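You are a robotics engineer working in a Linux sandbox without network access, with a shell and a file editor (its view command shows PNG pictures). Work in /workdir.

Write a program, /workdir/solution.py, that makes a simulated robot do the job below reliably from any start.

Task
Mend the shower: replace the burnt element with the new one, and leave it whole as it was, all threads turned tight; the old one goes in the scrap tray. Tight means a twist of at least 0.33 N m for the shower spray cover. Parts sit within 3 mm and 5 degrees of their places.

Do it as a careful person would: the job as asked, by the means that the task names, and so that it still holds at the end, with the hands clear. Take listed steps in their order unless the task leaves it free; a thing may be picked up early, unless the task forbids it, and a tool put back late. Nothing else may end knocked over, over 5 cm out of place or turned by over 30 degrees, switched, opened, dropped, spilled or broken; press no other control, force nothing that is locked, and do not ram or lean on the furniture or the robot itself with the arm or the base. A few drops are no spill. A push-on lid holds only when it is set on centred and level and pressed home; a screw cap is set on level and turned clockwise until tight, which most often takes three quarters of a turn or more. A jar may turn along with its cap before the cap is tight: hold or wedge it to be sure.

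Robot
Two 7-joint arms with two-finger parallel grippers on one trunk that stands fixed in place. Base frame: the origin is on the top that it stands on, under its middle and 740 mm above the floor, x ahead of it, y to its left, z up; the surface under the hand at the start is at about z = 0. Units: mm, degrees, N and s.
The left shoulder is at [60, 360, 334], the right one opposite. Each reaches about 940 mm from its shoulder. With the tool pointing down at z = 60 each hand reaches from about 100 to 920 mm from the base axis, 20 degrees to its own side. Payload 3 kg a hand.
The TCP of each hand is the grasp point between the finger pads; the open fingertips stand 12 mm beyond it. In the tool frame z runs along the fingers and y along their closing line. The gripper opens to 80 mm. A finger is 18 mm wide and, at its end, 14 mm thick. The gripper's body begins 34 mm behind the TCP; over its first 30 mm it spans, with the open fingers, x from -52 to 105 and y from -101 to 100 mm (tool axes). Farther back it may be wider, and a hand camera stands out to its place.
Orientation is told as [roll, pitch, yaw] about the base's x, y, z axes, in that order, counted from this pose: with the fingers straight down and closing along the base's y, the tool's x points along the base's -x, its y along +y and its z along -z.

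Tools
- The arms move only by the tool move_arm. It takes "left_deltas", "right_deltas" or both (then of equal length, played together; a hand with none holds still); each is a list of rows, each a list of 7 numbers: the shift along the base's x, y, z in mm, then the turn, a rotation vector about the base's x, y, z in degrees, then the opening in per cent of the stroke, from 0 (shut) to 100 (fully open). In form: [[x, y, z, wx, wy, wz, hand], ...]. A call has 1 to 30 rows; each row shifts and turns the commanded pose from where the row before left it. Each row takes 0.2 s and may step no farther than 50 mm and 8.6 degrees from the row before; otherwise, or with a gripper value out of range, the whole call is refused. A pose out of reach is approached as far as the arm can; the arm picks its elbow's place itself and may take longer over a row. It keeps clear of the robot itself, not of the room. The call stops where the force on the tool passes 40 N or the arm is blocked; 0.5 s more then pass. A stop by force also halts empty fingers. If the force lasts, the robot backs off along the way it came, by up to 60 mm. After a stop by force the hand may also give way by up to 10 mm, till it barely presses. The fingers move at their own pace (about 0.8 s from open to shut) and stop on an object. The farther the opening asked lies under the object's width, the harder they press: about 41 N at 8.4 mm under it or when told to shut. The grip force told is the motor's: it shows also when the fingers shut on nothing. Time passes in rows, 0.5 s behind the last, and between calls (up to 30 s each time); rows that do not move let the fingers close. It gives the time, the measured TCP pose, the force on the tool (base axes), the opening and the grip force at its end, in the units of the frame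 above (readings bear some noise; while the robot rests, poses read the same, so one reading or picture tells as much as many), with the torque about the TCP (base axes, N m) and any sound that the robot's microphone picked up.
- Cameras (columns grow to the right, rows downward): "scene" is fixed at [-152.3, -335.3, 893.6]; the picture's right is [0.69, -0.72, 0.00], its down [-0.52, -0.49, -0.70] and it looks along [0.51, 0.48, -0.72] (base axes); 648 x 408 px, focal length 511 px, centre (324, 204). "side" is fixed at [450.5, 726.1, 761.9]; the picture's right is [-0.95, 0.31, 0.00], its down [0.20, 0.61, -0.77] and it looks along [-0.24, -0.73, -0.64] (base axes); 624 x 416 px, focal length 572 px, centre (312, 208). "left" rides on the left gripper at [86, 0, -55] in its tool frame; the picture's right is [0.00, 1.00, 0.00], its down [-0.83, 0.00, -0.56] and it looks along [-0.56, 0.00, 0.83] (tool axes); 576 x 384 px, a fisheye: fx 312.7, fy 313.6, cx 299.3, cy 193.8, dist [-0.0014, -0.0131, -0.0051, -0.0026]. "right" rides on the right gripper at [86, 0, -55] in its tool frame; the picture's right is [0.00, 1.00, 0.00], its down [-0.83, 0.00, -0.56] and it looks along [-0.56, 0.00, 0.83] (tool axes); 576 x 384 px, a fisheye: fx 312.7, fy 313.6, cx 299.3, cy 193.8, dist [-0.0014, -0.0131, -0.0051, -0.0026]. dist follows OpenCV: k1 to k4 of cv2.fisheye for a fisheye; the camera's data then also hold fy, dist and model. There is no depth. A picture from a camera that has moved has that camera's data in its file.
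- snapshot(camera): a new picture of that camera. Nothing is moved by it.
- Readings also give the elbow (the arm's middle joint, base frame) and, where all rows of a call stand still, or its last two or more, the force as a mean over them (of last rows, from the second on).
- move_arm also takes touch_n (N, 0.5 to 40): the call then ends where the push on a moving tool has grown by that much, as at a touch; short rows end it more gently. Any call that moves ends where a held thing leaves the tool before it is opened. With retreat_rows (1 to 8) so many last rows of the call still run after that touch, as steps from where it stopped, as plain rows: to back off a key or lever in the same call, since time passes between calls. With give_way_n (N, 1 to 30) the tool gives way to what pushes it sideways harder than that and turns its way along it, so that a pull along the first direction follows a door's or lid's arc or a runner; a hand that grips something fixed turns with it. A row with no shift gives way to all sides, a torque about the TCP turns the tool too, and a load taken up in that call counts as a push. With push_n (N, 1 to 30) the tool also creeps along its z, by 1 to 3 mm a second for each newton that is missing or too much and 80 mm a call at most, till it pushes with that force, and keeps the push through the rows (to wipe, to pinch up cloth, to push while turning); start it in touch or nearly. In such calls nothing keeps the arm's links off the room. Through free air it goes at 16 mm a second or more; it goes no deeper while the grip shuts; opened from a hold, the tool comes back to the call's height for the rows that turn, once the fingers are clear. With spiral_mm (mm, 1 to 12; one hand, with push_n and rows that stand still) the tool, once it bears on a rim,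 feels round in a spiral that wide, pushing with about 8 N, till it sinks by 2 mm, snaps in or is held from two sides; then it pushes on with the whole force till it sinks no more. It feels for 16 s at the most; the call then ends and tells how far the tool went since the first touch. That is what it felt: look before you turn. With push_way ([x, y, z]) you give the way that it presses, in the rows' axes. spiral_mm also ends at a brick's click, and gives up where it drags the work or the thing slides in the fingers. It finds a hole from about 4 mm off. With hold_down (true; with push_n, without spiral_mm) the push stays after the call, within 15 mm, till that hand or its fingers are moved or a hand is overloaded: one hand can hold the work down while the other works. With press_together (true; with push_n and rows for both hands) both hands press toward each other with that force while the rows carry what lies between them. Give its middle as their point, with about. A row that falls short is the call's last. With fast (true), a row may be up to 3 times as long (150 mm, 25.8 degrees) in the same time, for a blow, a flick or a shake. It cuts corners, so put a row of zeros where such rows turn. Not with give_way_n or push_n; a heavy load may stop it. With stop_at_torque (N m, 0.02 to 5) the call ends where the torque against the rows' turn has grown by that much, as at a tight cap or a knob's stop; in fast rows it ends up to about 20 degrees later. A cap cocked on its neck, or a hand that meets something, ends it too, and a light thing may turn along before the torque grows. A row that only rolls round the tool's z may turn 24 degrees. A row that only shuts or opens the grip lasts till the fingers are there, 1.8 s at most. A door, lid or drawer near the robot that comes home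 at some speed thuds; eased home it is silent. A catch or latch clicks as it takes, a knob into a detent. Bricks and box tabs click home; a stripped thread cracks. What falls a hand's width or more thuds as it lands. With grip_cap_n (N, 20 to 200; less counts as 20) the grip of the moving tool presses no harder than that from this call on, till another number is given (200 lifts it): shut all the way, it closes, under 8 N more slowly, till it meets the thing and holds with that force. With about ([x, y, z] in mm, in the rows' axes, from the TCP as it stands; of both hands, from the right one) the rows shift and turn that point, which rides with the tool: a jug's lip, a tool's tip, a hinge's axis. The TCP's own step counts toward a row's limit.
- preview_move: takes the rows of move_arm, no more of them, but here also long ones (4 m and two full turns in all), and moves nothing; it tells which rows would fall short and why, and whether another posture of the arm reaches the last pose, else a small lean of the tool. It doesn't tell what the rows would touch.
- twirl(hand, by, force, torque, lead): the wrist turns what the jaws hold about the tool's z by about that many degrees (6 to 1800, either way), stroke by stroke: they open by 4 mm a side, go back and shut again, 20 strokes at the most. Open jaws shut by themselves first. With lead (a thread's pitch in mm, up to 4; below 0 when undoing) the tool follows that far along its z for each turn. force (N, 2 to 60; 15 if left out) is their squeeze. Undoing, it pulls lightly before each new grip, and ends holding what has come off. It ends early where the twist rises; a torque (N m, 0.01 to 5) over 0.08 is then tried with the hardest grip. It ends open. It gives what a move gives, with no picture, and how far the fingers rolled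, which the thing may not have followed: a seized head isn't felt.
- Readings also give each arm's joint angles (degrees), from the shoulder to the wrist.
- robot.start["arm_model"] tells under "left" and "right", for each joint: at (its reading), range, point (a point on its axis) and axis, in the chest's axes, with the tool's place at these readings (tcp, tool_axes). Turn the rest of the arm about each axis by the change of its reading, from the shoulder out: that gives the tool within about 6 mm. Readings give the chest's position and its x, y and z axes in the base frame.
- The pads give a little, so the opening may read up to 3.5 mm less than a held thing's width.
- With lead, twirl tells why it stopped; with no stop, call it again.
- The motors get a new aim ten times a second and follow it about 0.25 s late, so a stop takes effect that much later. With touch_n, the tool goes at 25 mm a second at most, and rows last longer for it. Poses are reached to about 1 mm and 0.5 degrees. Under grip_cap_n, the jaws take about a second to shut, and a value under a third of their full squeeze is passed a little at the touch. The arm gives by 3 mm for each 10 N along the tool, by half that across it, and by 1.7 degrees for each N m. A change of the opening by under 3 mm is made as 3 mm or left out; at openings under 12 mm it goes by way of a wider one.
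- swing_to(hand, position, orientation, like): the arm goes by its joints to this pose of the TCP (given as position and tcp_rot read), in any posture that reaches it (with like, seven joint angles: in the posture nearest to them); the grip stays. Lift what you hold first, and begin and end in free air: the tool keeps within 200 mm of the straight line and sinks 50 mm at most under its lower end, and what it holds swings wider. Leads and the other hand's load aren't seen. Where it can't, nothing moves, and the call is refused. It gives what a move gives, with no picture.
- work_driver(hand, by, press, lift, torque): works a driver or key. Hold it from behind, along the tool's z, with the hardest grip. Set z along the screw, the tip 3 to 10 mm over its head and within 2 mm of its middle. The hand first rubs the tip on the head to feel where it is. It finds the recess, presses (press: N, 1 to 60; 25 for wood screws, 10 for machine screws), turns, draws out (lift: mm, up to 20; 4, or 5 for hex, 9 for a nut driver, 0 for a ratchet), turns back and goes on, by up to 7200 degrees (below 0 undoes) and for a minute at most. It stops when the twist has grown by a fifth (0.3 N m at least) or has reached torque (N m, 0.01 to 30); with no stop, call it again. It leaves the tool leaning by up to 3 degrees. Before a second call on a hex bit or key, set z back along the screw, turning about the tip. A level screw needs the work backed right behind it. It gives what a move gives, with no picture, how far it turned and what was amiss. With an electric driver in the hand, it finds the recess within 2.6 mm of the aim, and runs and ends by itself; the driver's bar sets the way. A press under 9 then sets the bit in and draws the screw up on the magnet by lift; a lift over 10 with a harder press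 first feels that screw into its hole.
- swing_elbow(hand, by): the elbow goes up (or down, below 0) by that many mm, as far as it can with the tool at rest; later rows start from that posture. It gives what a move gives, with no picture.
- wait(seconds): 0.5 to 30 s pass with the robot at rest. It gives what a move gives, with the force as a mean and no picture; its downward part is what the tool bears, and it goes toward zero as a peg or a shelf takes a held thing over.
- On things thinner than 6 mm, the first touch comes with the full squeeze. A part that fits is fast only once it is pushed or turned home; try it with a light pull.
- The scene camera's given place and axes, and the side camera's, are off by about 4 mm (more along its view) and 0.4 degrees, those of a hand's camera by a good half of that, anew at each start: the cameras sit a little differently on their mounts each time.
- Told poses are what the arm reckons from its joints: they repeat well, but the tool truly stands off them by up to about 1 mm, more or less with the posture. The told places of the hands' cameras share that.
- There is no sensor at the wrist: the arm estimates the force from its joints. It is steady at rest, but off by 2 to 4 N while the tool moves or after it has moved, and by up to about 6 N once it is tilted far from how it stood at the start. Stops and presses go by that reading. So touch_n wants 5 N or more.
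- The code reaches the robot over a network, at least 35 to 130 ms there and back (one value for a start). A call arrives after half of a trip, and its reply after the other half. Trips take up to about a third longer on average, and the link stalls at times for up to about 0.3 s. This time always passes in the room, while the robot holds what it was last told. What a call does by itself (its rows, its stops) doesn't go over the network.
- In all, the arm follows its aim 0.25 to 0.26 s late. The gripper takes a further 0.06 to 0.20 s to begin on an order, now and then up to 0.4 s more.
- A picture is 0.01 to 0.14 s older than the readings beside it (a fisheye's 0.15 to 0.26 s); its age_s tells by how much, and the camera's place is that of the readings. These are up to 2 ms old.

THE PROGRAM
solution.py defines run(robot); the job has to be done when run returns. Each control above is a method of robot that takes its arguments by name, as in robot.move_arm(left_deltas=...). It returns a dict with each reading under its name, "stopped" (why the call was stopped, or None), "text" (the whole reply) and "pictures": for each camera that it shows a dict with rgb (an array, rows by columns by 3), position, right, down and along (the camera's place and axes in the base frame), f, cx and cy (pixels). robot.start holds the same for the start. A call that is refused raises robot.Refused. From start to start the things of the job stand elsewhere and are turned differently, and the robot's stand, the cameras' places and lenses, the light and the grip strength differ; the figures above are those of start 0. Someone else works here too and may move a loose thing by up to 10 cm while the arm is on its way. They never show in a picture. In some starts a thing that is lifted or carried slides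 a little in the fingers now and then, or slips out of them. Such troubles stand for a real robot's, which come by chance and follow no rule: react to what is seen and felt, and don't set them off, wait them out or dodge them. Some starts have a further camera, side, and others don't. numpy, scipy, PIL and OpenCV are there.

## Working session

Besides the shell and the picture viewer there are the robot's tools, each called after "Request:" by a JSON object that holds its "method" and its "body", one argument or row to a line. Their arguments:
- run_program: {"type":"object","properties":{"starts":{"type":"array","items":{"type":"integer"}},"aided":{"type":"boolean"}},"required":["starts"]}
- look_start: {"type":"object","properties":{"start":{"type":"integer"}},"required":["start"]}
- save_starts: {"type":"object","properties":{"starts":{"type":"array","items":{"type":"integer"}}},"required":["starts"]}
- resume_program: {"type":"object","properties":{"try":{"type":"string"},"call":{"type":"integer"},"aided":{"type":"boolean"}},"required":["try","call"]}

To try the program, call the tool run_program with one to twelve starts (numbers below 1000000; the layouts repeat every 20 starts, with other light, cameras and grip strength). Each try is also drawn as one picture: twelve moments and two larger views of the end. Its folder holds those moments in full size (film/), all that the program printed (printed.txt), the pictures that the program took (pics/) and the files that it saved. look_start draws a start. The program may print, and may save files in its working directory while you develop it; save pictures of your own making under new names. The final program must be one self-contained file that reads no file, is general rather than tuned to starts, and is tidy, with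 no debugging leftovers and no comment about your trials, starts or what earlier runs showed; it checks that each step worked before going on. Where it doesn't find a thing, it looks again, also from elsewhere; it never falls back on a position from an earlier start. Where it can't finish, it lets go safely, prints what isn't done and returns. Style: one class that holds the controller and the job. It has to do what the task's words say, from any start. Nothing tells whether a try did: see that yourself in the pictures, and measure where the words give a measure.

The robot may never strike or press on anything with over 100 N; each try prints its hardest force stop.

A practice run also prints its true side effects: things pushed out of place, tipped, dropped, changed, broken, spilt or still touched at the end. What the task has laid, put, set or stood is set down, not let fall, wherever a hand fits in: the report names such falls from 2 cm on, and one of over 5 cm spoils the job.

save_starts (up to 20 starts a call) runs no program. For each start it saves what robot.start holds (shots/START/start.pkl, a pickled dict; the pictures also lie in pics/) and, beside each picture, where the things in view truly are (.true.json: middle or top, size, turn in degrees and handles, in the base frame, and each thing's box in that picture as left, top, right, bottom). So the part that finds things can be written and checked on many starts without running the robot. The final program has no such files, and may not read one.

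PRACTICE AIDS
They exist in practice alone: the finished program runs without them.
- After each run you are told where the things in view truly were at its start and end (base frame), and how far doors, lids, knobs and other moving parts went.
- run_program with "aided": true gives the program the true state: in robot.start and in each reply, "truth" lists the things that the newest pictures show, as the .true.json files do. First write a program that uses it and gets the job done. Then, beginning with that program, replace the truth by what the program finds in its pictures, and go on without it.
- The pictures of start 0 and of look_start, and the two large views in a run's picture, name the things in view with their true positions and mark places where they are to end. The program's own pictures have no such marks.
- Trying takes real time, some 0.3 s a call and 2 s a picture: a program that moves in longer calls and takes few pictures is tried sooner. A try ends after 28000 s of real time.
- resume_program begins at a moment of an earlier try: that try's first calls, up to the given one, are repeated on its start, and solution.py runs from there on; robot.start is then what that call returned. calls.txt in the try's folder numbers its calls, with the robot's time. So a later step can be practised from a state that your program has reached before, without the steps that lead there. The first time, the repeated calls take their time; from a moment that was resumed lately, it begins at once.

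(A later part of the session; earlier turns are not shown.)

Request:
{"method": "run_program", "body": {
  "starts": [0,2,3,4,5,8,9,11,12,15,16,18],
  "aided": true
}}

```text
start 0: the program ran to its end; ended at 340 s after 241 calls; force stops 0; side effects: none; picture: runs/059_start0/film.png
truly, at the start (base frame, mm): new element middle [339.0, -185.0, 12.0], turned 160.0 degrees; shower spray cover middle [275.0, 0.0, 121.0], turned -90.0 degrees; scrap top [260.0, 185.0, 4.0], turned -90.0 degrees; electric shower leaflet middle [489.0, -133.0, 133.0], turned -104.0 degrees
truly, at the end (base frame, mm): red shower seal middle [275.0, 0.0, 113.0], turned -112.0 degrees; shower strainer middle [420.0, 200.0, 6.0], turned -93.0 degrees; new element middle [339.0, -185.0, 12.0], turned 160.0 degrees; blue heating chamber middle [275.0, 0.0, 113.0], turned -112.0 degrees; shower spray cover middle [501.0, -519.0, 34.0], turned 102.0 degrees; scrap top [260.0, 185.0, 4.0], turned -90.0 degrees
dropped in {'done': True, 'phase': 'off', 'when': 'off', 'row': 4} at [378.3, -185.9, 237.0] call 139
Setback: the chamber slipped out of the right hand
[('red ', [275.0, 0.0, 113.0], 0), ('blue', [275.0, 0.0, 113.0], 0)]
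t 339.6 calls 239

start 2: the program ran to its end; ended at 418 s after 303 calls; force stops 0; side effects: pe chamber is still touched; pe scrap is still touched; picture: runs/059_start2/film.png
truly, at the start (base frame, mm): new element middle [202.0, -95.0, 12.0], turned 136.0 degrees; shower spray cover middle [275.0, 0.0, 121.0], turned -90.0 degrees; scrap top [260.0, 185.0, 4.0], turned -90.0 degrees; electric shower leaflet middle [553.0, -60.0, 133.0], turned -107.0 degrees
truly, at the end (base frame, mm): red shower seal middle [356.0, -591.0, 4.0], turned 165.0 degrees; shower strainer middle [418.0, 200.0, 6.0], turned -93.0 degrees; new element middle [202.0, -95.0, 12.0], turned 136.0 degrees; blue heating chamber middle [379.0, 182.0, 47.0], turned -130.0 degrees; shower spray cover middle [481.0, -480.0, 34.0], turned 109.0 degrees; burnt element middle [275.0, 0.0, 110.0], turned -90.0 degrees; scrap top [260.0, 188.0, 4.0], turned -88.0 degrees; scrap tray middle [260.0, 188.0, 15.0], turned -88.0 degrees; electric shower leaflet middle [553.0, -60.0, 133.0], turned -107.0 degrees
dropped in {'done': True, 'phase': 'off', 'when': 'off', 'row': 2} at [358.4, -132.3, 185.5] call 140
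Setback: the chamber slipped out of the right hand
Setback: the chamber had toppled
Setback: the chamber slipped out of the right hand
Setback: the chamber did not meet the place meant for it
Setback: the chamber did not meet the place meant for it
NOT DONE off
[('red ', [356.0, -591.0, 4.0], 0), ('blue', [379.0, 182.0, 47.0], 91)]
t 418.3 calls 301

start 3: the program ran to its end; ended at 804 s after 617 calls; force stops 0; side effects: none; picture: runs/059_start3/film.png
truly, at the start (base frame, mm): new element middle [175.0, -62.0, 12.0], turned 70.0 degrees; shower spray cover middle [275.0, 100.0, 121.0], turned -90.0 degrees; scrap top [260.0, 285.0, 4.0], turned -90.0 degrees; electric shower leaflet middle [527.0, 131.0, 133.0], turned -99.0 degrees; scrap tray middle [260.0, 285.0, 15.0], turned -90.0 degrees
truly, at the end (base frame, mm): red shower seal middle [274.0, 99.0, 113.0], turned 133.0 degrees; shower strainer middle [541.0, -301.0, 6.0], turned -146.0 degrees; new element middle [175.0, -62.0, 12.0], turned 70.0 degrees; blue heating chamber middle [275.0, 100.0, 113.0], turned -70.0 degrees; shower spray cover middle [502.0, -480.0, 34.0], turned 72.0 degrees; scrap top [260.0, 285.0, 4.0], turned -90.0 degrees
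dropped in {'done': True, 'phase': 'back', 'when': 'back', 'row': 4} at [355.4, -77.2, 142.7] call 196
Setback: the chamber slipped out of the right hand
Setback: the chamber had toppled
Setback: the chamber had toppled
Setback: the chamber met nothing in the shower
[('red ', [274.0, 99.0, 113.0], 180), ('blue', [275.0, 100.0, 113.0], 0)]
t 803.8 calls 615

start 4: the program ran to its end; ended at 339 s after 248 calls; force stops 0; side effects: none; picture: runs/059_start4/film.png
truly, at the start (base frame, mm): new element middle [297.0, -151.0, 12.0], turned -77.0 degrees; shower spray cover middle [225.0, -50.0, 121.0], turned -90.0 degrees; scrap top [210.0, 135.0, 4.0], turned -90.0 degrees; electric shower leaflet middle [491.0, -13.0, 133.0], turned -74.0 degrees
truly, at the end (base frame, mm): red shower seal middle [225.0, -50.0, 113.0], turned -73.0 degrees; shower strainer middle [401.0, 320.0, 6.0], turned -29.0 degrees; new element middle [297.0, -151.0, 12.0], turned -77.0 degrees; blue heating chamber middle [225.0, -50.0, 113.0], turned -73.0 degrees; shower spray cover middle [481.0, 480.0, 34.0], turned -92.0 degrees; scrap top [210.0, 135.0, 4.0], turned -90.0 degrees
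dropped in {'done': True, 'phase': 'off', 'when': 'off', 'row': 3} at [345.0, 93.8, 223.3] call 146
Setback: the chamber slipped out of the left hand
[('red ', [225.0, -50.0, 113.0], 0), ('blue', [225.0, -50.0, 113.0], 0)]
t 338.6 calls 246

start 5: the program ran to its end; ended at 739 s after 541 calls; force stops 1, the hardest at 40 N; side effects: none; picture: runs/059_start5/film.png
truly, at the start (base frame, mm): new element middle [279.0, 14.0, 11.0], turned 90.0 degrees; shower spray cover middle [275.0, -100.0, 121.0], turned -90.0 degrees; scrap top [260.0, 85.0, 4.0], turned -90.0 degrees; electric shower leaflet middle [577.0, -41.0, 133.0], turned -70.0 degrees
truly, at the end (base frame, mm): red shower seal middle [275.0, -100.0, 113.0], turned 103.0 degrees; shower strainer middle [482.0, 319.0, 6.0], turned -30.0 degrees; new element middle [279.0, 14.0, 11.0], turned 90.0 degrees; blue heating chamber middle [275.0, -100.0, 113.0], turned 164.0 degrees; shower spray cover middle [500.0, 481.0, 34.0], turned -116.0 degrees; scrap top [260.0, 85.0, 4.0], turned -90.0 degrees
dropped in {'done': True, 'phase': 'off', 'when': 'off', 'row': 4} at [332.3, 92.2, 161.3] call 153
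Setback: the chamber slipped out of the left hand
Setback: the chamber had toppled
Setback: the chamber had toppled
Setback: a part had clung to the fingers
Setback: a part had clung to the fingers
[('red ', [275.0, -100.0, 113.0], 180), ('blue', [275.0, -100.0, 113.0], 0)]
t 739.1 calls 539

start 8: the program ran to its end; ended at 536 s after 406 calls; force stops 0; side effects: none; picture: runs/059_start8/film.png
truly, at the start (base frame, mm): new element middle [170.0, -152.0, 12.0], turned -88.0 degrees; shower spray cover middle [275.0, 0.0, 121.0], turned -90.0 degrees; scrap top [260.0, 185.0, 4.0], turned -90.0 degrees; electric shower leaflet middle [652.0, -29.0, 133.0], turned -94.0 degrees; scrap tray middle [260.0, 185.0, 15.0], turned -90.0 degrees
truly, at the end (base frame, mm): red shower seal middle [439.0, -54.0, 4.0], turned -81.0 degrees; shower strainer middle [481.0, -319.0, 6.0], turned -144.0 degrees; new element middle [170.0, -152.0, 12.0], turned -88.0 degrees; blue heating chamber middle [440.0, -179.0, 25.0], turned -141.0 degrees; shower spray cover middle [501.0, -480.0, 34.0], turned 108.0 degrees; burnt element middle [275.0, 0.0, 110.0], turned -89.0 degrees; scrap top [260.0, 185.0, 4.0], turned -90.0 degrees; electric shower leaflet middle [652.0, -29.0, 133.0], turned -94.0 degrees; scrap tray middle [260.0, 185.0, 15.0], turned -90.0 degrees
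dropped in {'done': True, 'phase': 'back', 'when': 'back', 'row': 5} at [297.8, -15.6, 204.9] call 178
Setback: the chamber slipped out of the right hand
Setback: the chamber had toppled
Setback: the toppled chamber was not gripped
Setback: the toppled chamber was not gripped
Setback: the toppled chamber was not gripped
NOT DONE back
[('red ', [439.0, -54.0, 4.0], 180), ('blue', [440.0, -179.0, 25.0], 99)]
t 535.7 calls 404

start 9: the program ran to its end; ended at 525 s after 381 calls; force stops 0; side effects: none; picture: runs/059_start9/film.png
truly, at the start (base frame, mm): new element middle [166.0, -98.0, 12.0], turned 158.0 degrees; shower spray cover middle [275.0, 0.0, 121.0], turned -90.0 degrees; scrap top [260.0, 185.0, 4.0], turned -90.0 degrees; electric shower leaflet middle [595.0, 53.0, 133.0], turned -72.0 degrees; scrap tray middle [260.0, 185.0, 15.0], turned -90.0 degrees
truly, at the end (base frame, mm): red shower seal middle [275.0, -1.0, 113.0], turned -168.0 degrees; shower strainer middle [478.0, -279.0, 6.0], turned -139.0 degrees; new element middle [166.0, -98.0, 12.0], turned 158.0 degrees; blue heating chamber middle [275.0, 0.0, 113.0], turned -168.0 degrees; shower spray cover middle [501.0, -480.0, 34.0], turned 110.0 degrees; scrap top [260.0, 185.0, 4.0], turned -90.0 degrees
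dropped in {'done': True, 'phase': 'back', 'when': 'back', 'row': 4} at [478.0, -157.5, 127.1] call 180
Setback: the chamber slipped out of the right hand
Setback: the chamber had toppled
Setback: the chamber had toppled
[('red ', [275.0, -1.0, 113.0], 0), ('blue', [275.0, 0.0, 113.0], 0)]
t 524.6 calls 379

start 11: the program ran to its end; ended at 349 s after 260 calls; force stops 0; side effects: none; picture: runs/059_start11/film.png
truly, at the start (base frame, mm): new element middle [337.0, -190.0, 12.0], turned 106.0 degrees; shower spray cover middle [275.0, 0.0, 121.0], turned -90.0 degrees; scrap top [260.0, 185.0, 4.0], turned -90.0 degrees; electric shower leaflet middle [644.0, 18.0, 133.0], turned -91.0 degrees
truly, at the end (base frame, mm): red shower seal middle [275.0, 0.0, 113.0], turned -61.0 degrees; shower strainer middle [500.0, -299.0, 6.0], turned -142.0 degrees; new element middle [337.0, -190.0, 12.0], turned 106.0 degrees; blue heating chamber middle [275.0, 0.0, 113.0], turned -61.0 degrees; shower spray cover middle [502.0, -479.0, 34.0], turned 110.0 degrees; scrap top [260.0, 185.0, 4.0], turned -90.0 degrees
dropped in {'done': True, 'phase': 'back', 'when': 'back', 'row': 6} at [455.4, -130.0, 126.5] call 183
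Setback: the chamber slipped out of the right hand
[('red ', [275.0, 0.0, 113.0], 0), ('blue', [275.0, 0.0, 113.0], 0)]
t 349.3 calls 258

start 12: the program ran to its end; ended at 311 s after 226 calls; force stops 0; side effects: none; picture: runs/059_start12/film.png
truly, at the start (base frame, mm): new element middle [56.0, -147.0, 12.0], turned -57.0 degrees; shower spray cover middle [175.0, 0.0, 121.0], turned -90.0 degrees; scrap top [160.0, 185.0, 4.0], turned -90.0 degrees; electric shower leaflet middle [514.0, -91.0, 133.0], turned -98.0 degrees
truly, at the end (base frame, mm): red shower seal middle [176.0, 0.0, 113.0], turned -109.0 degrees; shower strainer middle [339.0, 162.0, 6.0], turned -101.0 degrees; new element middle [56.0, -147.0, 12.0], turned -57.0 degrees; blue heating chamber middle [175.0, 0.0, 113.0], turned -109.0 degrees; shower spray cover middle [500.0, -480.0, 34.0], turned 82.0 degrees; scrap top [160.0, 185.0, 4.0], turned -90.0 degrees
dropped in {'done': True, 'phase': 'off', 'when': 'off', 'row': 1} at [271.3, -75.6, 201.2] call 147
Setback: the chamber slipped out of the right hand
[('red ', [176.0, 0.0, 113.0], 0), ('blue', [175.0, 0.0, 113.0], 0)]
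t 311.2 calls 224

start 15: the program ran to its end; ended at 326 s after 242 calls; force stops 0; side effects: none; picture: runs/059_start15/film.png
truly, at the start (base frame, mm): new element middle [169.0, -82.0, 12.0], turned 48.0 degrees; shower spray cover middle [275.0, -50.0, 121.0], turned -90.0 degrees; scrap top [260.0, 135.0, 4.0], turned -90.0 degrees; electric shower leaflet middle [512.0, -117.0, 133.0], turned -97.0 degrees; scrap tray middle [260.0, 135.0, 15.0], turned -90.0 degrees
truly, at the end (base frame, mm): red shower seal middle [276.0, -51.0, 113.0], turned -68.0 degrees; shower strainer middle [539.0, 299.0, 6.0], turned -37.0 degrees; new element middle [169.0, -82.0, 12.0], turned 48.0 degrees; blue heating chamber middle [275.0, -50.0, 113.0], turned -67.0 degrees; shower spray cover middle [500.0, 480.0, 34.0], turned -104.0 degrees; scrap top [260.0, 135.0, 4.0], turned -90.0 degrees
dropped in {'done': True, 'phase': 'off', 'when': 'off', 'row': 5} at [417.5, 137.6, 137.8] call 140
Setback: the chamber slipped out of the left hand
[('red ', [276.0, -51.0, 113.0], 0), ('blue', [275.0, -50.0, 113.0], 0)]
t 325.6 calls 240

start 16: the program ran to its end; ended at 560 s after 421 calls; force stops 1, the hardest at 102 N; side effects: none; picture: runs/059_start16/film.png
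truly, at the start (base frame, mm): new element middle [306.0, -141.0, 12.0], turned 10.0 degrees; shower spray cover middle [275.0, 0.0, 121.0], turned -90.0 degrees; scrap top [260.0, 185.0, 4.0], turned -90.0 degrees; electric shower leaflet middle [541.0, 107.0, 133.0], turned -97.0 degrees
truly, at the end (base frame, mm): red shower seal middle [275.0, 0.0, 113.0], turned 41.0 degrees; shower strainer middle [541.0, -300.0, 6.0], turned -142.0 degrees; new element middle [306.0, -141.0, 12.0], turned 10.0 degrees; blue heating chamber middle [274.0, 1.0, 113.0], turned -151.0 degrees; shower spray cover middle [501.0, -480.0, 34.0], turned 105.0 degrees; scrap top [260.0, 185.0, 4.0], turned -90.0 degrees
dropped in {'done': True, 'phase': 'off', 'when': 'off', 'row': 5} at [455.3, -164.9, 171.7] call 144
Setback: the chamber slipped out of the right hand
Setback: the chamber had toppled
Setback: the chamber had toppled
[('red ', [275.0, 0.0, 113.0], 180), ('blue', [274.0, 1.0, 113.0], 0)]
t 559.6 calls 419

start 18: the program ran to its end; ended at 640 s after 473 calls; force stops 0; side effects: none; picture: runs/059_start18/film.png
truly, at the start (base frame, mm): new element middle [261.0, -58.0, 11.0], turned -78.0 degrees; shower spray cover middle [275.0, 50.0, 121.0], turned -90.0 degrees; scrap top [260.0, 235.0, 4.0], turned -90.0 degrees; electric shower leaflet middle [549.0, 165.0, 133.0], turned -74.0 degrees; scrap tray middle [260.0, 235.0, 15.0], turned -90.0 degrees
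truly, at the end (base frame, mm): red shower seal middle [276.0, 50.0, 113.0], turned -12.0 degrees; shower strainer middle [521.0, -299.0, 6.0], turned -143.0 degrees; new element middle [259.0, -49.0, 12.0], turned -79.0 degrees; blue heating chamber middle [275.0, 50.0, 113.0], turned -138.0 degrees; shower spray cover middle [483.0, -482.0, 34.0], turned 101.0 degrees; scrap top [260.0, 235.0, 4.0], turned -90.0 degrees
dropped in {'done': True, 'phase': 'off', 'when': 'off', 'row': 2} at [379.3, -54.0, 133.8] call 152
Setback: the chamber slipped out of the right hand
Setback: the toppled chamber was not gripped
Setback: the chamber had toppled
Setback: the chamber had toppled
[('red ', [276.0, 50.0, 113.0], 180), ('blue', [275.0, 50.0, 113.0], 0)]
t 639.9 calls 471
```

```bash
cd /workdir; grep -n "limit at" -B22 -A8 runs/059_start16/log.txt | grep -v "arc(" | sed 's/^[0-9]*[-:] *//; s/^T .*\(blue heating[^;]*\);.*/   \1/' | cut -c1-250
```

```text
held red shower seal [275.0, 0.0, 141.0] t180
#388 move_ r n3  t518 [298.1,5.0,152.4] [0.2,-0.1,104.0] F[0.7,0.88,8.91] w4.8 g18.6 J[9,0,48,150,0,30,-47] {'hardest press of base,trunk or arm so far': '47 N'}
held red shower seal [275.0, 0.0, 141.0] t180
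press -> (8.11, False)
#389 move_ r n1  t518 [297.8,4.5,152.6] [0.1,-0.1,103.9] F[2.2,2.5,1.2] w4.8 g18.5 J[9,0,48,150,0,30,-47] {'hardest press of base,trunk or arm so far': '47 N'}
held red shower seal [274.0, -1.0, 141.0] t180
touch_down -> 152.40
#390 move_ r n2  t520 [297.9,4.7,152.5] [0.1,-0.1,103.9] F[1.19,1.67,1.31] w9.7 g0.0 J[9,0,48,150,0,30,-47] {'hardest press of base,trunk or arm so far': '47 N'}
#391 move_ r n2  t521 [297.9,4.8,152.5] [0.1,-0.1,104.0] F[1.3,1.44,0.85] w15.5 g0.0 J[9,0,48,150,0,30,-47] {'hardest press of base,trunk or arm so far': '47 N'}
#392 move_ r n1  t521 [296.8,5.0,167.9] [0.2,-0.1,103.9] F[1.2,1.3,0.4] w15.7 g0.0 J[10,-3,48,149,5,33,-51] {'hardest press of base,trunk or arm so far': '47 N'}
seal_sits()
over_shower(169.50, 59.19)
#393 move_ r n6  t523 [274.7,-0.6,169.5] [-0.2,-0.2,59.1] F[1.6,0.3,0.2] w48.7 g0.0 J[9,-8,52,152,11,33,-8] {'hardest press of base,trunk or arm so far': '47 N'}
touch_down(right, 129.50)
approach(right, [274.4 -0.48 132.5], step=3)
#394 move_ r n13 touch_n=9 t526 [275.1,-0.2,133.6] [-0.1,-0.1,59.4] F[1.2,-0.1,1.7] w48.7 g0.1 J[6,2,52,153,-3,26,2] {'hardest press of base,trunk or arm so far': '47 N'}
approach -> True
press(right, 123.50, 4.50)
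#395 move_ r n3  t528 [275.2,-0.2,133.7] [-0.1,-0.1,59.4] F[1.26,-0.11,1.69] w48.7 g0.0 J[6,1,52,153,-3,26,2] {'hardest press of base,trunk or arm so far': '47 N'}
#396 move_ r n3  t529 [275.3,-0.1,132.7] [-0.1,-0.1,59.4] F[1.13,0.0,1.72] w48.7 g0.1 J[6,2,52,153,-3,26,2] {'hardest press of base,trunk or arm so far': '47 N'}
#397 move_ r n3  t530 [275.0,-0.3,131.1] [-0.1,-0.1,59.4] F[1.17,0.2,1.81] w48.7 g0.0 J[6,2,52,153,-4,26,3] {'hardest press of base,trunk or arm so far': '47 N'}
#398 move_ r n3  t531 [272.5,0.8,140.6] [-0.6,0.2,61.1] F[-10.6,-7.04,31.01] w49.6 g0.1 J[6,0,54,153,0,28,-1] {'stopped': 'stopped in row 3 (right hand): the force on the tool passed its limit at 102 N (the readings are from after the stop); the comm
press -> (4.50, False)
#399 move_ r n1  t532 [267.4,-4.3,146.1] [-1.6,1.3,63.1] F[2.47,0.49,0.38] w49.8 g0.9 J[7,-3,54,153,2,30,-4] {'heard': 'pop','hardest press of base,trunk or arm so far': '47 N'}
touch_down -> 140.60
over_shower(169.50, 149.19)
#400 move_ r n1  t533 [266.8,-4.4,178.5] [-1.5,1.2,63.1] F[0.7,1.7,0.2] w49.6 g0.1 J[10,-11,52,152,12,36,-12] {'heard': 'snap','hardest press of base,trunk or arm so far': '47 N'}
#401 move_ r n12  t536 [273.6,-0.2,169.8] [0.0,0.1,149.2] F[1.9,1.9,1.7] w49.6 g0.0 J[22,-6,38,152,7,33,-95] {'hardest press of base,trunk or arm so far': '47 N'}
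#402 move_ r n1  t537 [274.7,-1.0,170.1] [-0.1,0.1,149.0] F[1.7,2.1,1.3] w49.6 g0.1 J[22,-6,38,152,7,33,-95] {'hardest press of base,trunk or arm so far': '47 N'}
```

```bash
cd /workdir; for s in 2 8; do echo "== $s"; awk '/right_chamber/{f=1} f' runs/059_start$s/log.txt | grep "find_toppled\|pick_toppled\|grip(\|grip_cap\|!!\|held\|set_down\|touch_down\|stopped" | uniq | sed 's/ J\[.*\] / /; s/^ *//' | cut -c1-170 | awk '/held/{h=$0; n++; if(n%4!=1) next} {print}' | grep -v "^!!.*toppled$" | uniq | head -52; done
```

```text
== 2
find_toppled((<view>, <view>), [358.4 -132.3]) -> ([396.8 -146.3 26.1], [0.75 -0.64 0.16])
pick_toppled([396.8 -146.3 26.1], [0.75 -0.64 0.16])
grip(right, 50, 25, slack=10)
#166 move_ r n3 grip_cap_n=25 t238 [384.6,-136.6,27.8] [0.1,19.2,139.8] F[-1.67,1.71,-0.57] w52.5 g23.4 
held blue heating chamber [395.0, -146.0, 56.0] t100
set_down(right, <882>, 80)
held blue heating chamber [541.0, -501.0, 116.0] t97
touch_down(right, 33.58, 25.58)
held blue heating chamber [561.0, -541.0, 34.0] t101
held blue heating chamber [561.0, -541.0, 28.0] t101
touch_down -> 27.80
find_toppled((<view>, <view>), [560.5 -539.9]) -> ([561.4 -539.8 25.8], [-0.51 0.85 0.16])
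pick_toppled([561.4 -539.8 25.8], [-0.51 0.85 0.16])
grip(right, 50, 25, slack=10)
#217 move_ r n3 grip_cap_n=25 t307 [568.7,-553.8,28.0] [0.0,-33.0,120.9] F[-0.24,-1.01,1.24] w52.5 g22.5 
held blue heating chamber [561.0, -540.0, 55.0] t100
set_down(right, <882>, 80)
#223 move_ r n5  t319 [382.6,-541.8,126.4] [4.4,56.4,-94.3] F[-0.3,2.3,-1.1] w40.8 g0.0 {'stopped': 'stopped in row 5 (right hand): the held thing left the tool; the comm
!! RuntimeError: the chamber slipped out of the right hand
find_toppled((<view>, <view>), [382.6 -541.8])
find_toppled((<view>, <view>), [335.5 -635.3 38.5]) -> ([318.9 -662.1 27.4], [0.00 0.00 1.00])
pick_toppled([318.9 -662.1 27.4], [0.00 0.00 1.00])
grip(right, 50, 25, slack=10)
#274 move_ r n3 grip_cap_n=25 t379 [317.9,-662.7,52.0] [0.0,-32.9,73.5] F[-1.45,0.66,-0.23] w42.9 g23.1 
set_down(right, <882>, 80)
held blue heating chamber [556.0, -425.0, 191.0] t141
touch_down(right, 29.63, 21.63)
#283 move_ r n8 touch_n=9 t398 [361.5,196.2,48.6] [0.2,56.5,140.3] F[-4.2,0.1,0.1] w42.9 g22.9 {'stopped': "stopped in row 5 (right hand): the force on the tool changed b
held blue heating chamber [380.0, 180.0, 48.0] t91
#284 move_ r n6 touch_n=9 t400 [361.2,196.1,48.6] [0.2,56.5,140.4] F[-4.4,-0.6,2.1] w42.9 g23.2 {'stopped': "stopped in row 3 (right hand): the force on the tool changed 
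held blue heating chamber [380.0, 181.0, 47.0] t91
touch_down -> 47.20
!! RuntimeError: the chamber did not meet the place meant for it
set_down(right, <882>, 80)
held blue heating chamber [379.0, 181.0, 54.0] t90
touch_down(right, 29.63, 21.63)
#296 move_ r n8 touch_n=9 t413 [360.8,196.8,48.3] [-0.5,56.4,139.7] F[-1.8,-0.4,3.5] w42.9 g23.1 {'stopped': "stopped in row 5 (right hand): the force on the tool changed
#297 move_ r n6 touch_n=9 t414 [360.3,197.3,47.4] [-0.2,55.9,139.8] F[-4.9,-2.3,3.8] w42.9 g23.3 {'stopped': "stopped in row 4 (right hand): the force on the tool changed
held blue heating chamber [379.0, 182.0, 47.0] t91
touch_down -> 46.90
!! RuntimeError: the chamber did not meet the place meant for it
== 8
find_toppled((<view>, <view>), [297.8 -15.6])
find_toppled((<view>, <view>), [537.9 -267.8 38.5]) -> ([541.5 -262.1 26.4], [-0.12 -0.99 0.12])
pick_toppled([541.5 -262.1 26.4], [-0.12 -0.99 0.12])
grip(right, 50, 25, slack=10)
#269 move_ r n3 grip_cap_n=25 t357 [543.2,-249.8,29.5] [0.1,-18.8,82.8] F[-0.06,-2.05,0.08] w42.3 g22.8 
held blue heating chamber [541.0, -261.0, 55.0] t99
set_down(right, <1080>, 80)
touch_down(right, 33.15, 25.15)
held blue heating chamber [439.0, -180.0, 32.0] t99
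held blue heating chamber [439.0, -180.0, 26.0] t99
touch_down -> 29.50
find_toppled((<view>, <view>), [440.6 -179.8]) -> ([440.1 -180.0 26.1], [0.92 -0.35 0.16])
pick_toppled([440.1 -180.0 26.1], [0.92 -0.35 0.16])
#320 move_ r n12 touch_n=9 t427 [424.7,-172.2,30.0] [0.5,-33.0,-20.7] F[-1.0,-1.5,0.1] w74.1 g0.1 {'stopped': 'stopped in row 12 (right hand): the arm was blocked (forear
#321 move_ r n1 touch_n=9 t429 [421.1,-178.0,39.4] [0.5,-32.9,-20.7] F[-0.9,-0.8,-0.7] w74.1 g0.1 {'stopped': 'stopped in row 1 (right hand): the arm was blocked (forearm
!! RuntimeError: the toppled chamber was not gripped
find_toppled((<view>, <view>), [440.1 -180.0]) -> ([440.3 -180.2 26.0], [0.92 -0.35 0.16])
pick_toppled([440.3 -180.2 26.0], [0.92 -0.35 0.16])
#361 move_ r n12 touch_n=9 t481 [412.1,-166.0,51.8] [0.7,-33.0,-20.8] F[-1.4,-0.9,0.2] w74.1 g0.2 {'stopped': 'stopped in row 7 (right hand): the arm was blocked (forearm
#362 move_ r n8 touch_n=9 t482 [416.0,-163.0,51.3] [1.6,-32.9,-21.3] F[0.2,-1.0,0.0] w74.1 g0.1 {'stopped': 'stopped in row 3 (right hand): the arm was blocked (forearm o
!! RuntimeError: the toppled chamber was not gripped
find_toppled((<view>, <view>), [440.3 -180.2]) -> ([440.1 -180.2 26.0], [0.92 -0.35 0.16])
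pick_toppled([440.1 -180.2 26.0], [0.92 -0.35 0.16])
#403 move_ r n12 touch_n=9 t535 [424.9,-171.9,29.9] [0.5,-33.2,-20.6] F[-1.0,-1.7,0.7] w74.1 g0.0 {'stopped': 'stopped in row 12 (right hand): the arm was blocked (forear
#404 move_ r n1 touch_n=9 t536 [425.8,-171.7,29.4] [0.8,-33.2,-20.7] F[-0.4,-2.0,0.5] w74.1 g0.0 {'stopped': 'stopped in row 1 (right hand): the arm was blocked; the comm
!! RuntimeError: the toppled chamber was not gripped
```

```bash
cd /workdir; grep -n "clung" -B62 runs/059_start5/log.txt | grep -v "arc(\|approach" | sed 's/^[0-9]*[-:] *//; s/^T .*\(blue heating[^;]*\);.*/   \1/; s/ J\[.*\] / /' | cut -c1-190 | head -64; echo; grep -h -m1 -B3 "hardest press" runs/059_start*/log.txt | grep "hardest" | cut -c1-330 | sed 's/^ *//'
```

```text
#342 move_ l n3  t480 [275.2,-99.9,133.3] [-0.2,0.1,-109.7] F[1.44,1.35,1.81] w43.6 g19.3 
held blue heating chamber [275.0, -100.0, 114.0] t0
#343 move_ l n3  t482 [275.1,-100.2,133.1] [-0.2,0.1,-109.7] F[0.14,3.2,4.1] w43.6 g19.7 
held blue heating chamber [275.0, -101.0, 114.0] t0
#344 move_ l n3  t483 [275.1,-100.3,133.1] [-0.2,0.1,-109.7] F[0.2,3.99,8.44] w43.6 g19.6 
held blue heating chamber [275.0, -101.0, 114.0] t0
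#345 move_ l n3  t484 [275.2,-100.4,133.0] [-0.2,0.1,-109.7] F[-0.22,4.93,11.06] w43.6 g19.7 
held blue heating chamber [275.0, -101.0, 114.0] t0
#346 move_ l n3  t485 [275.2,-100.1,133.0] [-0.1,0.0,-109.8] F[-0.51,2.13,12.78] w43.6 g19.2 
held blue heating chamber [275.0, -101.0, 114.0] t0
#347 move_ l n3  t486 [275.1,-100.4,132.9] [0.0,0.0,-109.7] F[-0.06,4.7,17.86] w43.6 g19.1 
held blue heating chamber [275.0, -101.0, 114.0] t0
#348 move_ l n3  t487 [275.2,-100.4,132.8] [-0.1,0.0,-109.8] F[-1.63,4.38,20.22] w43.6 g19.0 
held blue heating chamber [275.0, -101.0, 114.0] t0
#349 move_ l n3  t488 [274.8,-99.3,131.3] [0.6,0.1,-109.8] F[-0.64,3.01,22.29] w43.2 g17.7 {'stopped': 'stopped in row 3 (left hand): the force on the tool passed its limit at 40 N (the read
held blue heating chamber [275.0, -100.0, 113.0] t0
press -> (36, True)
#350 move_ l n1  t489 [274.8,-99.3,131.3] [0.5,0.1,-109.8] F[-0.31,2.38,0.9] w43.2 g18.0 
held blue heating chamber [275.0, -100.0, 113.0] t0
press_home -> True
leave_in_shower(chamber, 0)
#351 move_ l n2  t490 [273.2,-98.9,131.5] [0.3,0.0,-109.8] F[-5.62,6.39,2.56] w47.2 g0.0 
#352 move_ l n2  t492 [264.5,-95.4,131.0] [1.2,0.3,-109.9] F[-17.03,12.26,4.54] w65.5 g0.1 
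sits(chamber, True)
feel_top()
over_shower(168.20, -109.90)
#353 move_ l n2  t493 [275.5,-99.7,180.3] [0.0,0.0,-109.5] F[1.4,-0.1,0.2] w69.1 g0.1 {'heard': 'pop,pop'}
#354 move_ l n2  t494 [285.6,-103.7,179.6] [-1.2,-0.3,-109.5] F[1.3,-0.3,0.3] w69.1 g0.1 
#355 move_ l n1  t495 [284.9,-103.9,169.7] [-1.1,-0.3,-109.6] F[2.2,0.2,1.7] w69.1 g0.1 
#356 move_ l n1 grip_cap_n=20 t497 [285.2,-104.3,168.8] [-0.9,-0.4,-109.6] F[1.71,-0.41,0.06] w43.6 g17.3 
#357 move_ l n1  t498 [278.5,-100.5,168.7] [-0.9,-0.4,-109.7] F[3.1,0.6,-0.4] w43.6 g17.0 
#358 move_ l n1  t499 [274.7,-100.2,168.0] [-0.9,-0.4,-109.7] F[1.5,1.2,-1.1] w43.6 g17.0 
#359 move_ l n1  t499 [275.9,-99.3,168.1] [-0.9,-0.4,-109.6] F[1.3,1.0,-0.8] w43.6 g17.1 
touch_down(left, 152.20, 104.20)
#360 move_ l n5 touch_n=9 t501 [275.0,-99.0,154.9] [-0.9,-0.4,-109.7] F[1.7,0.0,1.3] w43.6 g17.2 
press(left, 146.20, 4.50)
#361 move_ l n3  t502 [275.0,-99.1,155.0] [-0.9,-0.4,-109.7] F[1.65,0.01,1.28] w43.6 g16.7 
#362 move_ l n3  t503 [275.2,-99.1,153.9] [-0.9,-0.4,-109.7] F[1.72,0.54,1.32] w43.6 g17.0 
#363 move_ l n3  t504 [275.4,-98.9,152.3] [-0.9,-0.4,-109.7] F[1.62,0.25,1.53] w43.6 g17.4 
#364 move_ l n3  t506 [275.2,-99.1,150.7] [-0.9,-0.4,-109.7] F[1.12,0.57,1.59] w43.6 g16.7 
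#365 move_ l n3  t507 [275.4,-99.0,149.6] [-0.9,-0.4,-109.7] F[1.23,0.13,1.38] w43.6 g17.2 
#366 move_ l n3  t508 [275.4,-99.3,148.2] [-0.9,-0.4,-109.7] F[1.21,0.01,1.83] w43.6 g17.3 
#367 move_ l n3  t509 [275.2,-99.1,145.9] [-0.9,-0.4,-109.7] F[0.75,0.39,1.72] w43.6 g16.9 
press -> (0.44, False)
#368 move_ l n13 touch_n=9 t511 [275.9,-99.3,133.1] [-0.8,-0.4,-109.6] F[1.2,-0.3,3.3] w43.6 g16.4 {'stopped': "stopped in row 7 (left hand): the force on the tool changed by as much as was 
#369 move_ l n9 touch_n=9 t512 [275.6,-99.4,133.0] [-0.4,-0.3,-109.7] F[1.1,1.1,2.2] w43.6 g17.5 {'stopped': "stopped in row 3 (left hand): the force on the tool changed by as much as was as
press(left, 98.20, 4.50)
#370 move_ l n3  t513 [275.8,-99.0,133.1] [-0.8,-0.6,-109.6] F[1.75,0.7,3.56] w43.6 g17.0 
#371 move_ l n3  t514 [275.9,-99.3,132.8] [-0.7,-0.6,-109.7] F[1.45,1.78,5.97] w43.6 g17.4 
#372 move_ l n3  t516 [275.9,-99.2,132.7] [-0.7,-0.5,-109.7] F[1.03,1.24,7.72] w43.6 g17.3 
#373 move_ l n3  t517 [276.0,-99.8,132.1] [-0.7,-0.5,-109.7] F[0.46,2.05,12.39] w43.6 g17.1 
press -> (8.83, False)
#374 move_ l n1  t517 [275.8,-99.5,132.9] [-0.8,-0.6,-109.7] F[1.3,1.0,4.6] w43.6 g16.3 
touch_down -> 132.10
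#375 move_ l n2  t519 [275.7,-99.3,133.0] [-0.8,-0.6,-109.6] F[-0.03,1.31,0.17] w48.2 g0.0 
#376 move_ l n2  t520 [274.7,-99.1,133.1] [-0.8,-0.5,-109.7] F[-1.74,1.78,0.3] w79.6 g0.1 
doubt_shower()
!! RuntimeError: a part had clung to the fingers
!! RuntimeError: a part had clung to the fingers
!! RuntimeError: a part had clung to the fingers
withdraw()
#377 move_ l n2  t521 [274.7,-99.0,133.1] [-0.8,-0.5,-109.7] F[-2.61,2.05,0.52] w79.6 g0.1 
#378 move_ l n2  t522 [274.7,-99.0,133.0] [-0.8,-0.5,-109.7] F[-2.6,1.96,0.38] w79.6 g0.1 
#379 move_ l n3  t523 [276.0,-99.1,158.9] [-1.2,-0.4,-109.8] F[2.1,1.4,-0.1] w79.9 g0.0 

#252 move_ r n4  t351 [551.1,-372.2,63.5] [0.1,57.0,19.8] F[0.8,2.2,1.1] w79.9 g0.1 J[0,48,5,90,-16,98,-8] {'stopped': 'stopped in row 4 (right hand): the arm was blocked (hand on something outside); the commanded pose is now the measured one','hardest press of base,trunk or arm so far': '47 N','stopped in row 4 (rig
#320 move_ r n12 touch_n=9 t427 [424.7,-172.2,30.0] [0.5,-33.0,-20.7] F[-1.0,-1.5,0.1] w74.1 g0.1 J[72,36,-18,152,57,-26,22] {'stopped': 'stopped in row 12 (right hand): the arm was blocked (forearm on something outside); the commanded pose is now the measured one','hardest press of base,trunk or arm so far': '44 N
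```

```bash
cd /workdir; for s in 3 5 9 16 18; do echo "== $s"; awk '/fit_seal/{f=1} f' runs/059_start$s/log.txt | grep "touch_down ->\|seal_sits ->\|pick_seal\|stopped\|heard\|outline\|!!" | sed 's/ J\[.*\] / /; s/^ *//' | cut -c1-150; done; grep -n "met nothing" -B16 runs/059_start3/log.txt | head -22 | sed 's/^[0-9]*[-:] *//; s/ J\[.*\] / /' | cut -c1-150
```

```text
== 3
seal_sits -> False
pick_seal()
outline ([287.2 -113.9], 0.00)
outline ([318.6 361.0], 0.05)
outline ([283.3 328.2], 0.12)
outline ([280.4 322.1], 0.13)
outline ([225.0 239.0], 0.11)
outline ([281.1 323.0], 0.13)
outline ([438.5 -627.4], 0.12)
outline ([443.8 -216.8], 0.77)
outline ([442.7 -216.9], 0.92)
touch_down -> 152.10
touch_down -> 129.20
touch_down -> 129.30
seal_sits -> True
== 5
seal_sits -> False
pick_seal()
outline ([412.7 -41.2], 0.05)
outline ([412.9 8.5], 0.82)
outline ([412.4 10.2], 0.97)
touch_down -> 152.10
touch_down -> 129.10
touch_down -> 129.30
seal_sits -> True
== 9
touch_down -> 129.40
touch_down -> 129.50
seal_sits -> True
== 16
seal_sits -> False
pick_seal()
outline ([339.8 -212.6], 0.78)
outline ([339.9 -211.5], 0.89)
touch_down -> 152.40
#398 move_ r n3  t531 [272.5,0.8,140.6] [-0.6,0.2,61.1] F[-10.6,-7.04,31.01] w49.6 g0.1 {'stopped': 'stopped in row 3 (right hand): the force on the t
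#399 move_ r n1  t532 [267.4,-4.3,146.1] [-1.6,1.3,63.1] F[2.47,0.49,0.38] w49.8 g0.9 {'heard': 'pop','hardest press of base,trunk or arm so far': '47
touch_down -> 140.60
#400 move_ r n1  t533 [266.8,-4.4,178.5] [-1.5,1.2,63.1] F[0.7,1.7,0.2] w49.6 g0.1 {'heard': 'snap','hardest press of base,trunk or arm so far': '47 N
touch_down -> 129.60
seal_sits -> True
== 18
seal_sits -> False
pick_seal()
outline ([284.9 -87.8], 0.00)
outline ([452.4 0.93], 0.80)
outline ([454.2 -0.61], 0.93)
touch_down -> 152.10
touch_down -> 129.30
touch_down -> 129.30
seal_sits -> True
held blue heating chamber [275.0, 99.0, 125.0] t0
#336 move_ r n3  t464 [274.4,99.3,135.0] [-0.1,-0.3,109.8] F[-0.06,-0.9,0.86] w44.2 g17.0 
held blue heating chamber [275.0, 99.0, 124.0] t0
#337 move_ r n3  t465 [274.4,99.3,133.8] [-0.1,-0.3,109.8] F[0.7,-0.39,1.21] w44.2 g16.9 
held blue heating chamber [275.0, 99.0, 123.0] t0
#338 move_ r n3  t466 [274.3,99.3,132.2] [-0.1,-0.3,109.8] F[0.33,-1.12,1.05] w44.2 g17.2 
held blue heating chamber [275.0, 99.0, 121.0] t0
#339 move_ r n3  t468 [274.5,99.6,130.4] [-0.1,-0.3,109.8] F[-0.21,-0.84,1.26] w44.2 g16.6 
held blue heating chamber [275.0, 99.0, 119.0] t0
#340 move_ r n3  t469 [274.5,99.6,128.9] [-0.1,-0.3,109.8] F[-0.36,-1.08,0.81] w44.2 g16.4 
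held blue heating chamber [275.0, 99.0, 118.0] t1
#341 move_ r n3  t470 [274.4,99.7,127.8] [-0.1,-0.3,109.8] F[-0.63,-1.15,0.76] w44.2 g17.0 
held blue heating chamber [275.0, 99.0, 117.0] t1
#342 move_ r n3  t471 [274.5,99.6,126.2] [-0.1,-0.3,109.8] F[-0.7,-1.27,0.74] w44.2 g17.0 
held blue heating chamber [275.0, 99.0, 115.0] t1
press -> (-0.42, False)
!! RuntimeError: the chamber met nothing in the shower
!! RuntimeError: the chamber met nothing in the shower
```

```bash
cd /workdir; ls; wc -l src/*; cat tools/build.sh
```

```text
exp
pics
runs
shots
solution.py
src
src_057
src_before_seal
start0
tools
v
  206 src/a_geometry.py
  250 src/b_vision.py
  140 src/c_finders.py
  357 src/d_control.py
  801 src/e_job.py
 1754 total
#!/bin/bash
cd /workdir; cat src/[a-e]_*.py > solution.py
[ "$1" = dev ] && cat tools/devlog.py >> solution.py
python3 -c "import solution" && python3 -m pyflakes solution.py 2>/dev/null; rm -rf __pycache__; wc -l solution.py
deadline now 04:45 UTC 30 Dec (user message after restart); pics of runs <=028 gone
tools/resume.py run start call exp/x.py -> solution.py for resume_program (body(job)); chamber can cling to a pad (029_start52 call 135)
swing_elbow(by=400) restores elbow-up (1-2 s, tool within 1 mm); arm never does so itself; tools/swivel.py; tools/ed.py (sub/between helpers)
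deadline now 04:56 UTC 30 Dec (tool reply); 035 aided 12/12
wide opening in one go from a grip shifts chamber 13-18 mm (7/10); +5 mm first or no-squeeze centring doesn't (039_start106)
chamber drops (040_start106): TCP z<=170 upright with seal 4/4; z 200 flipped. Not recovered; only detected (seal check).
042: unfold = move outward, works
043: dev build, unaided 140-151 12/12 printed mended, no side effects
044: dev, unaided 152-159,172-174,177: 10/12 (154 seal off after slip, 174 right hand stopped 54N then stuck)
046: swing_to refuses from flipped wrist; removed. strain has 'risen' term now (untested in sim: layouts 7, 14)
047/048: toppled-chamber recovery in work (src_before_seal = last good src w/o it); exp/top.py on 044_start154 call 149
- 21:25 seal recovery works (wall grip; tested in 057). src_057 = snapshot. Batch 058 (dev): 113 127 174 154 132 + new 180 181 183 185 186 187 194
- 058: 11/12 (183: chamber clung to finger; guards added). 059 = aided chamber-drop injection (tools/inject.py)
```

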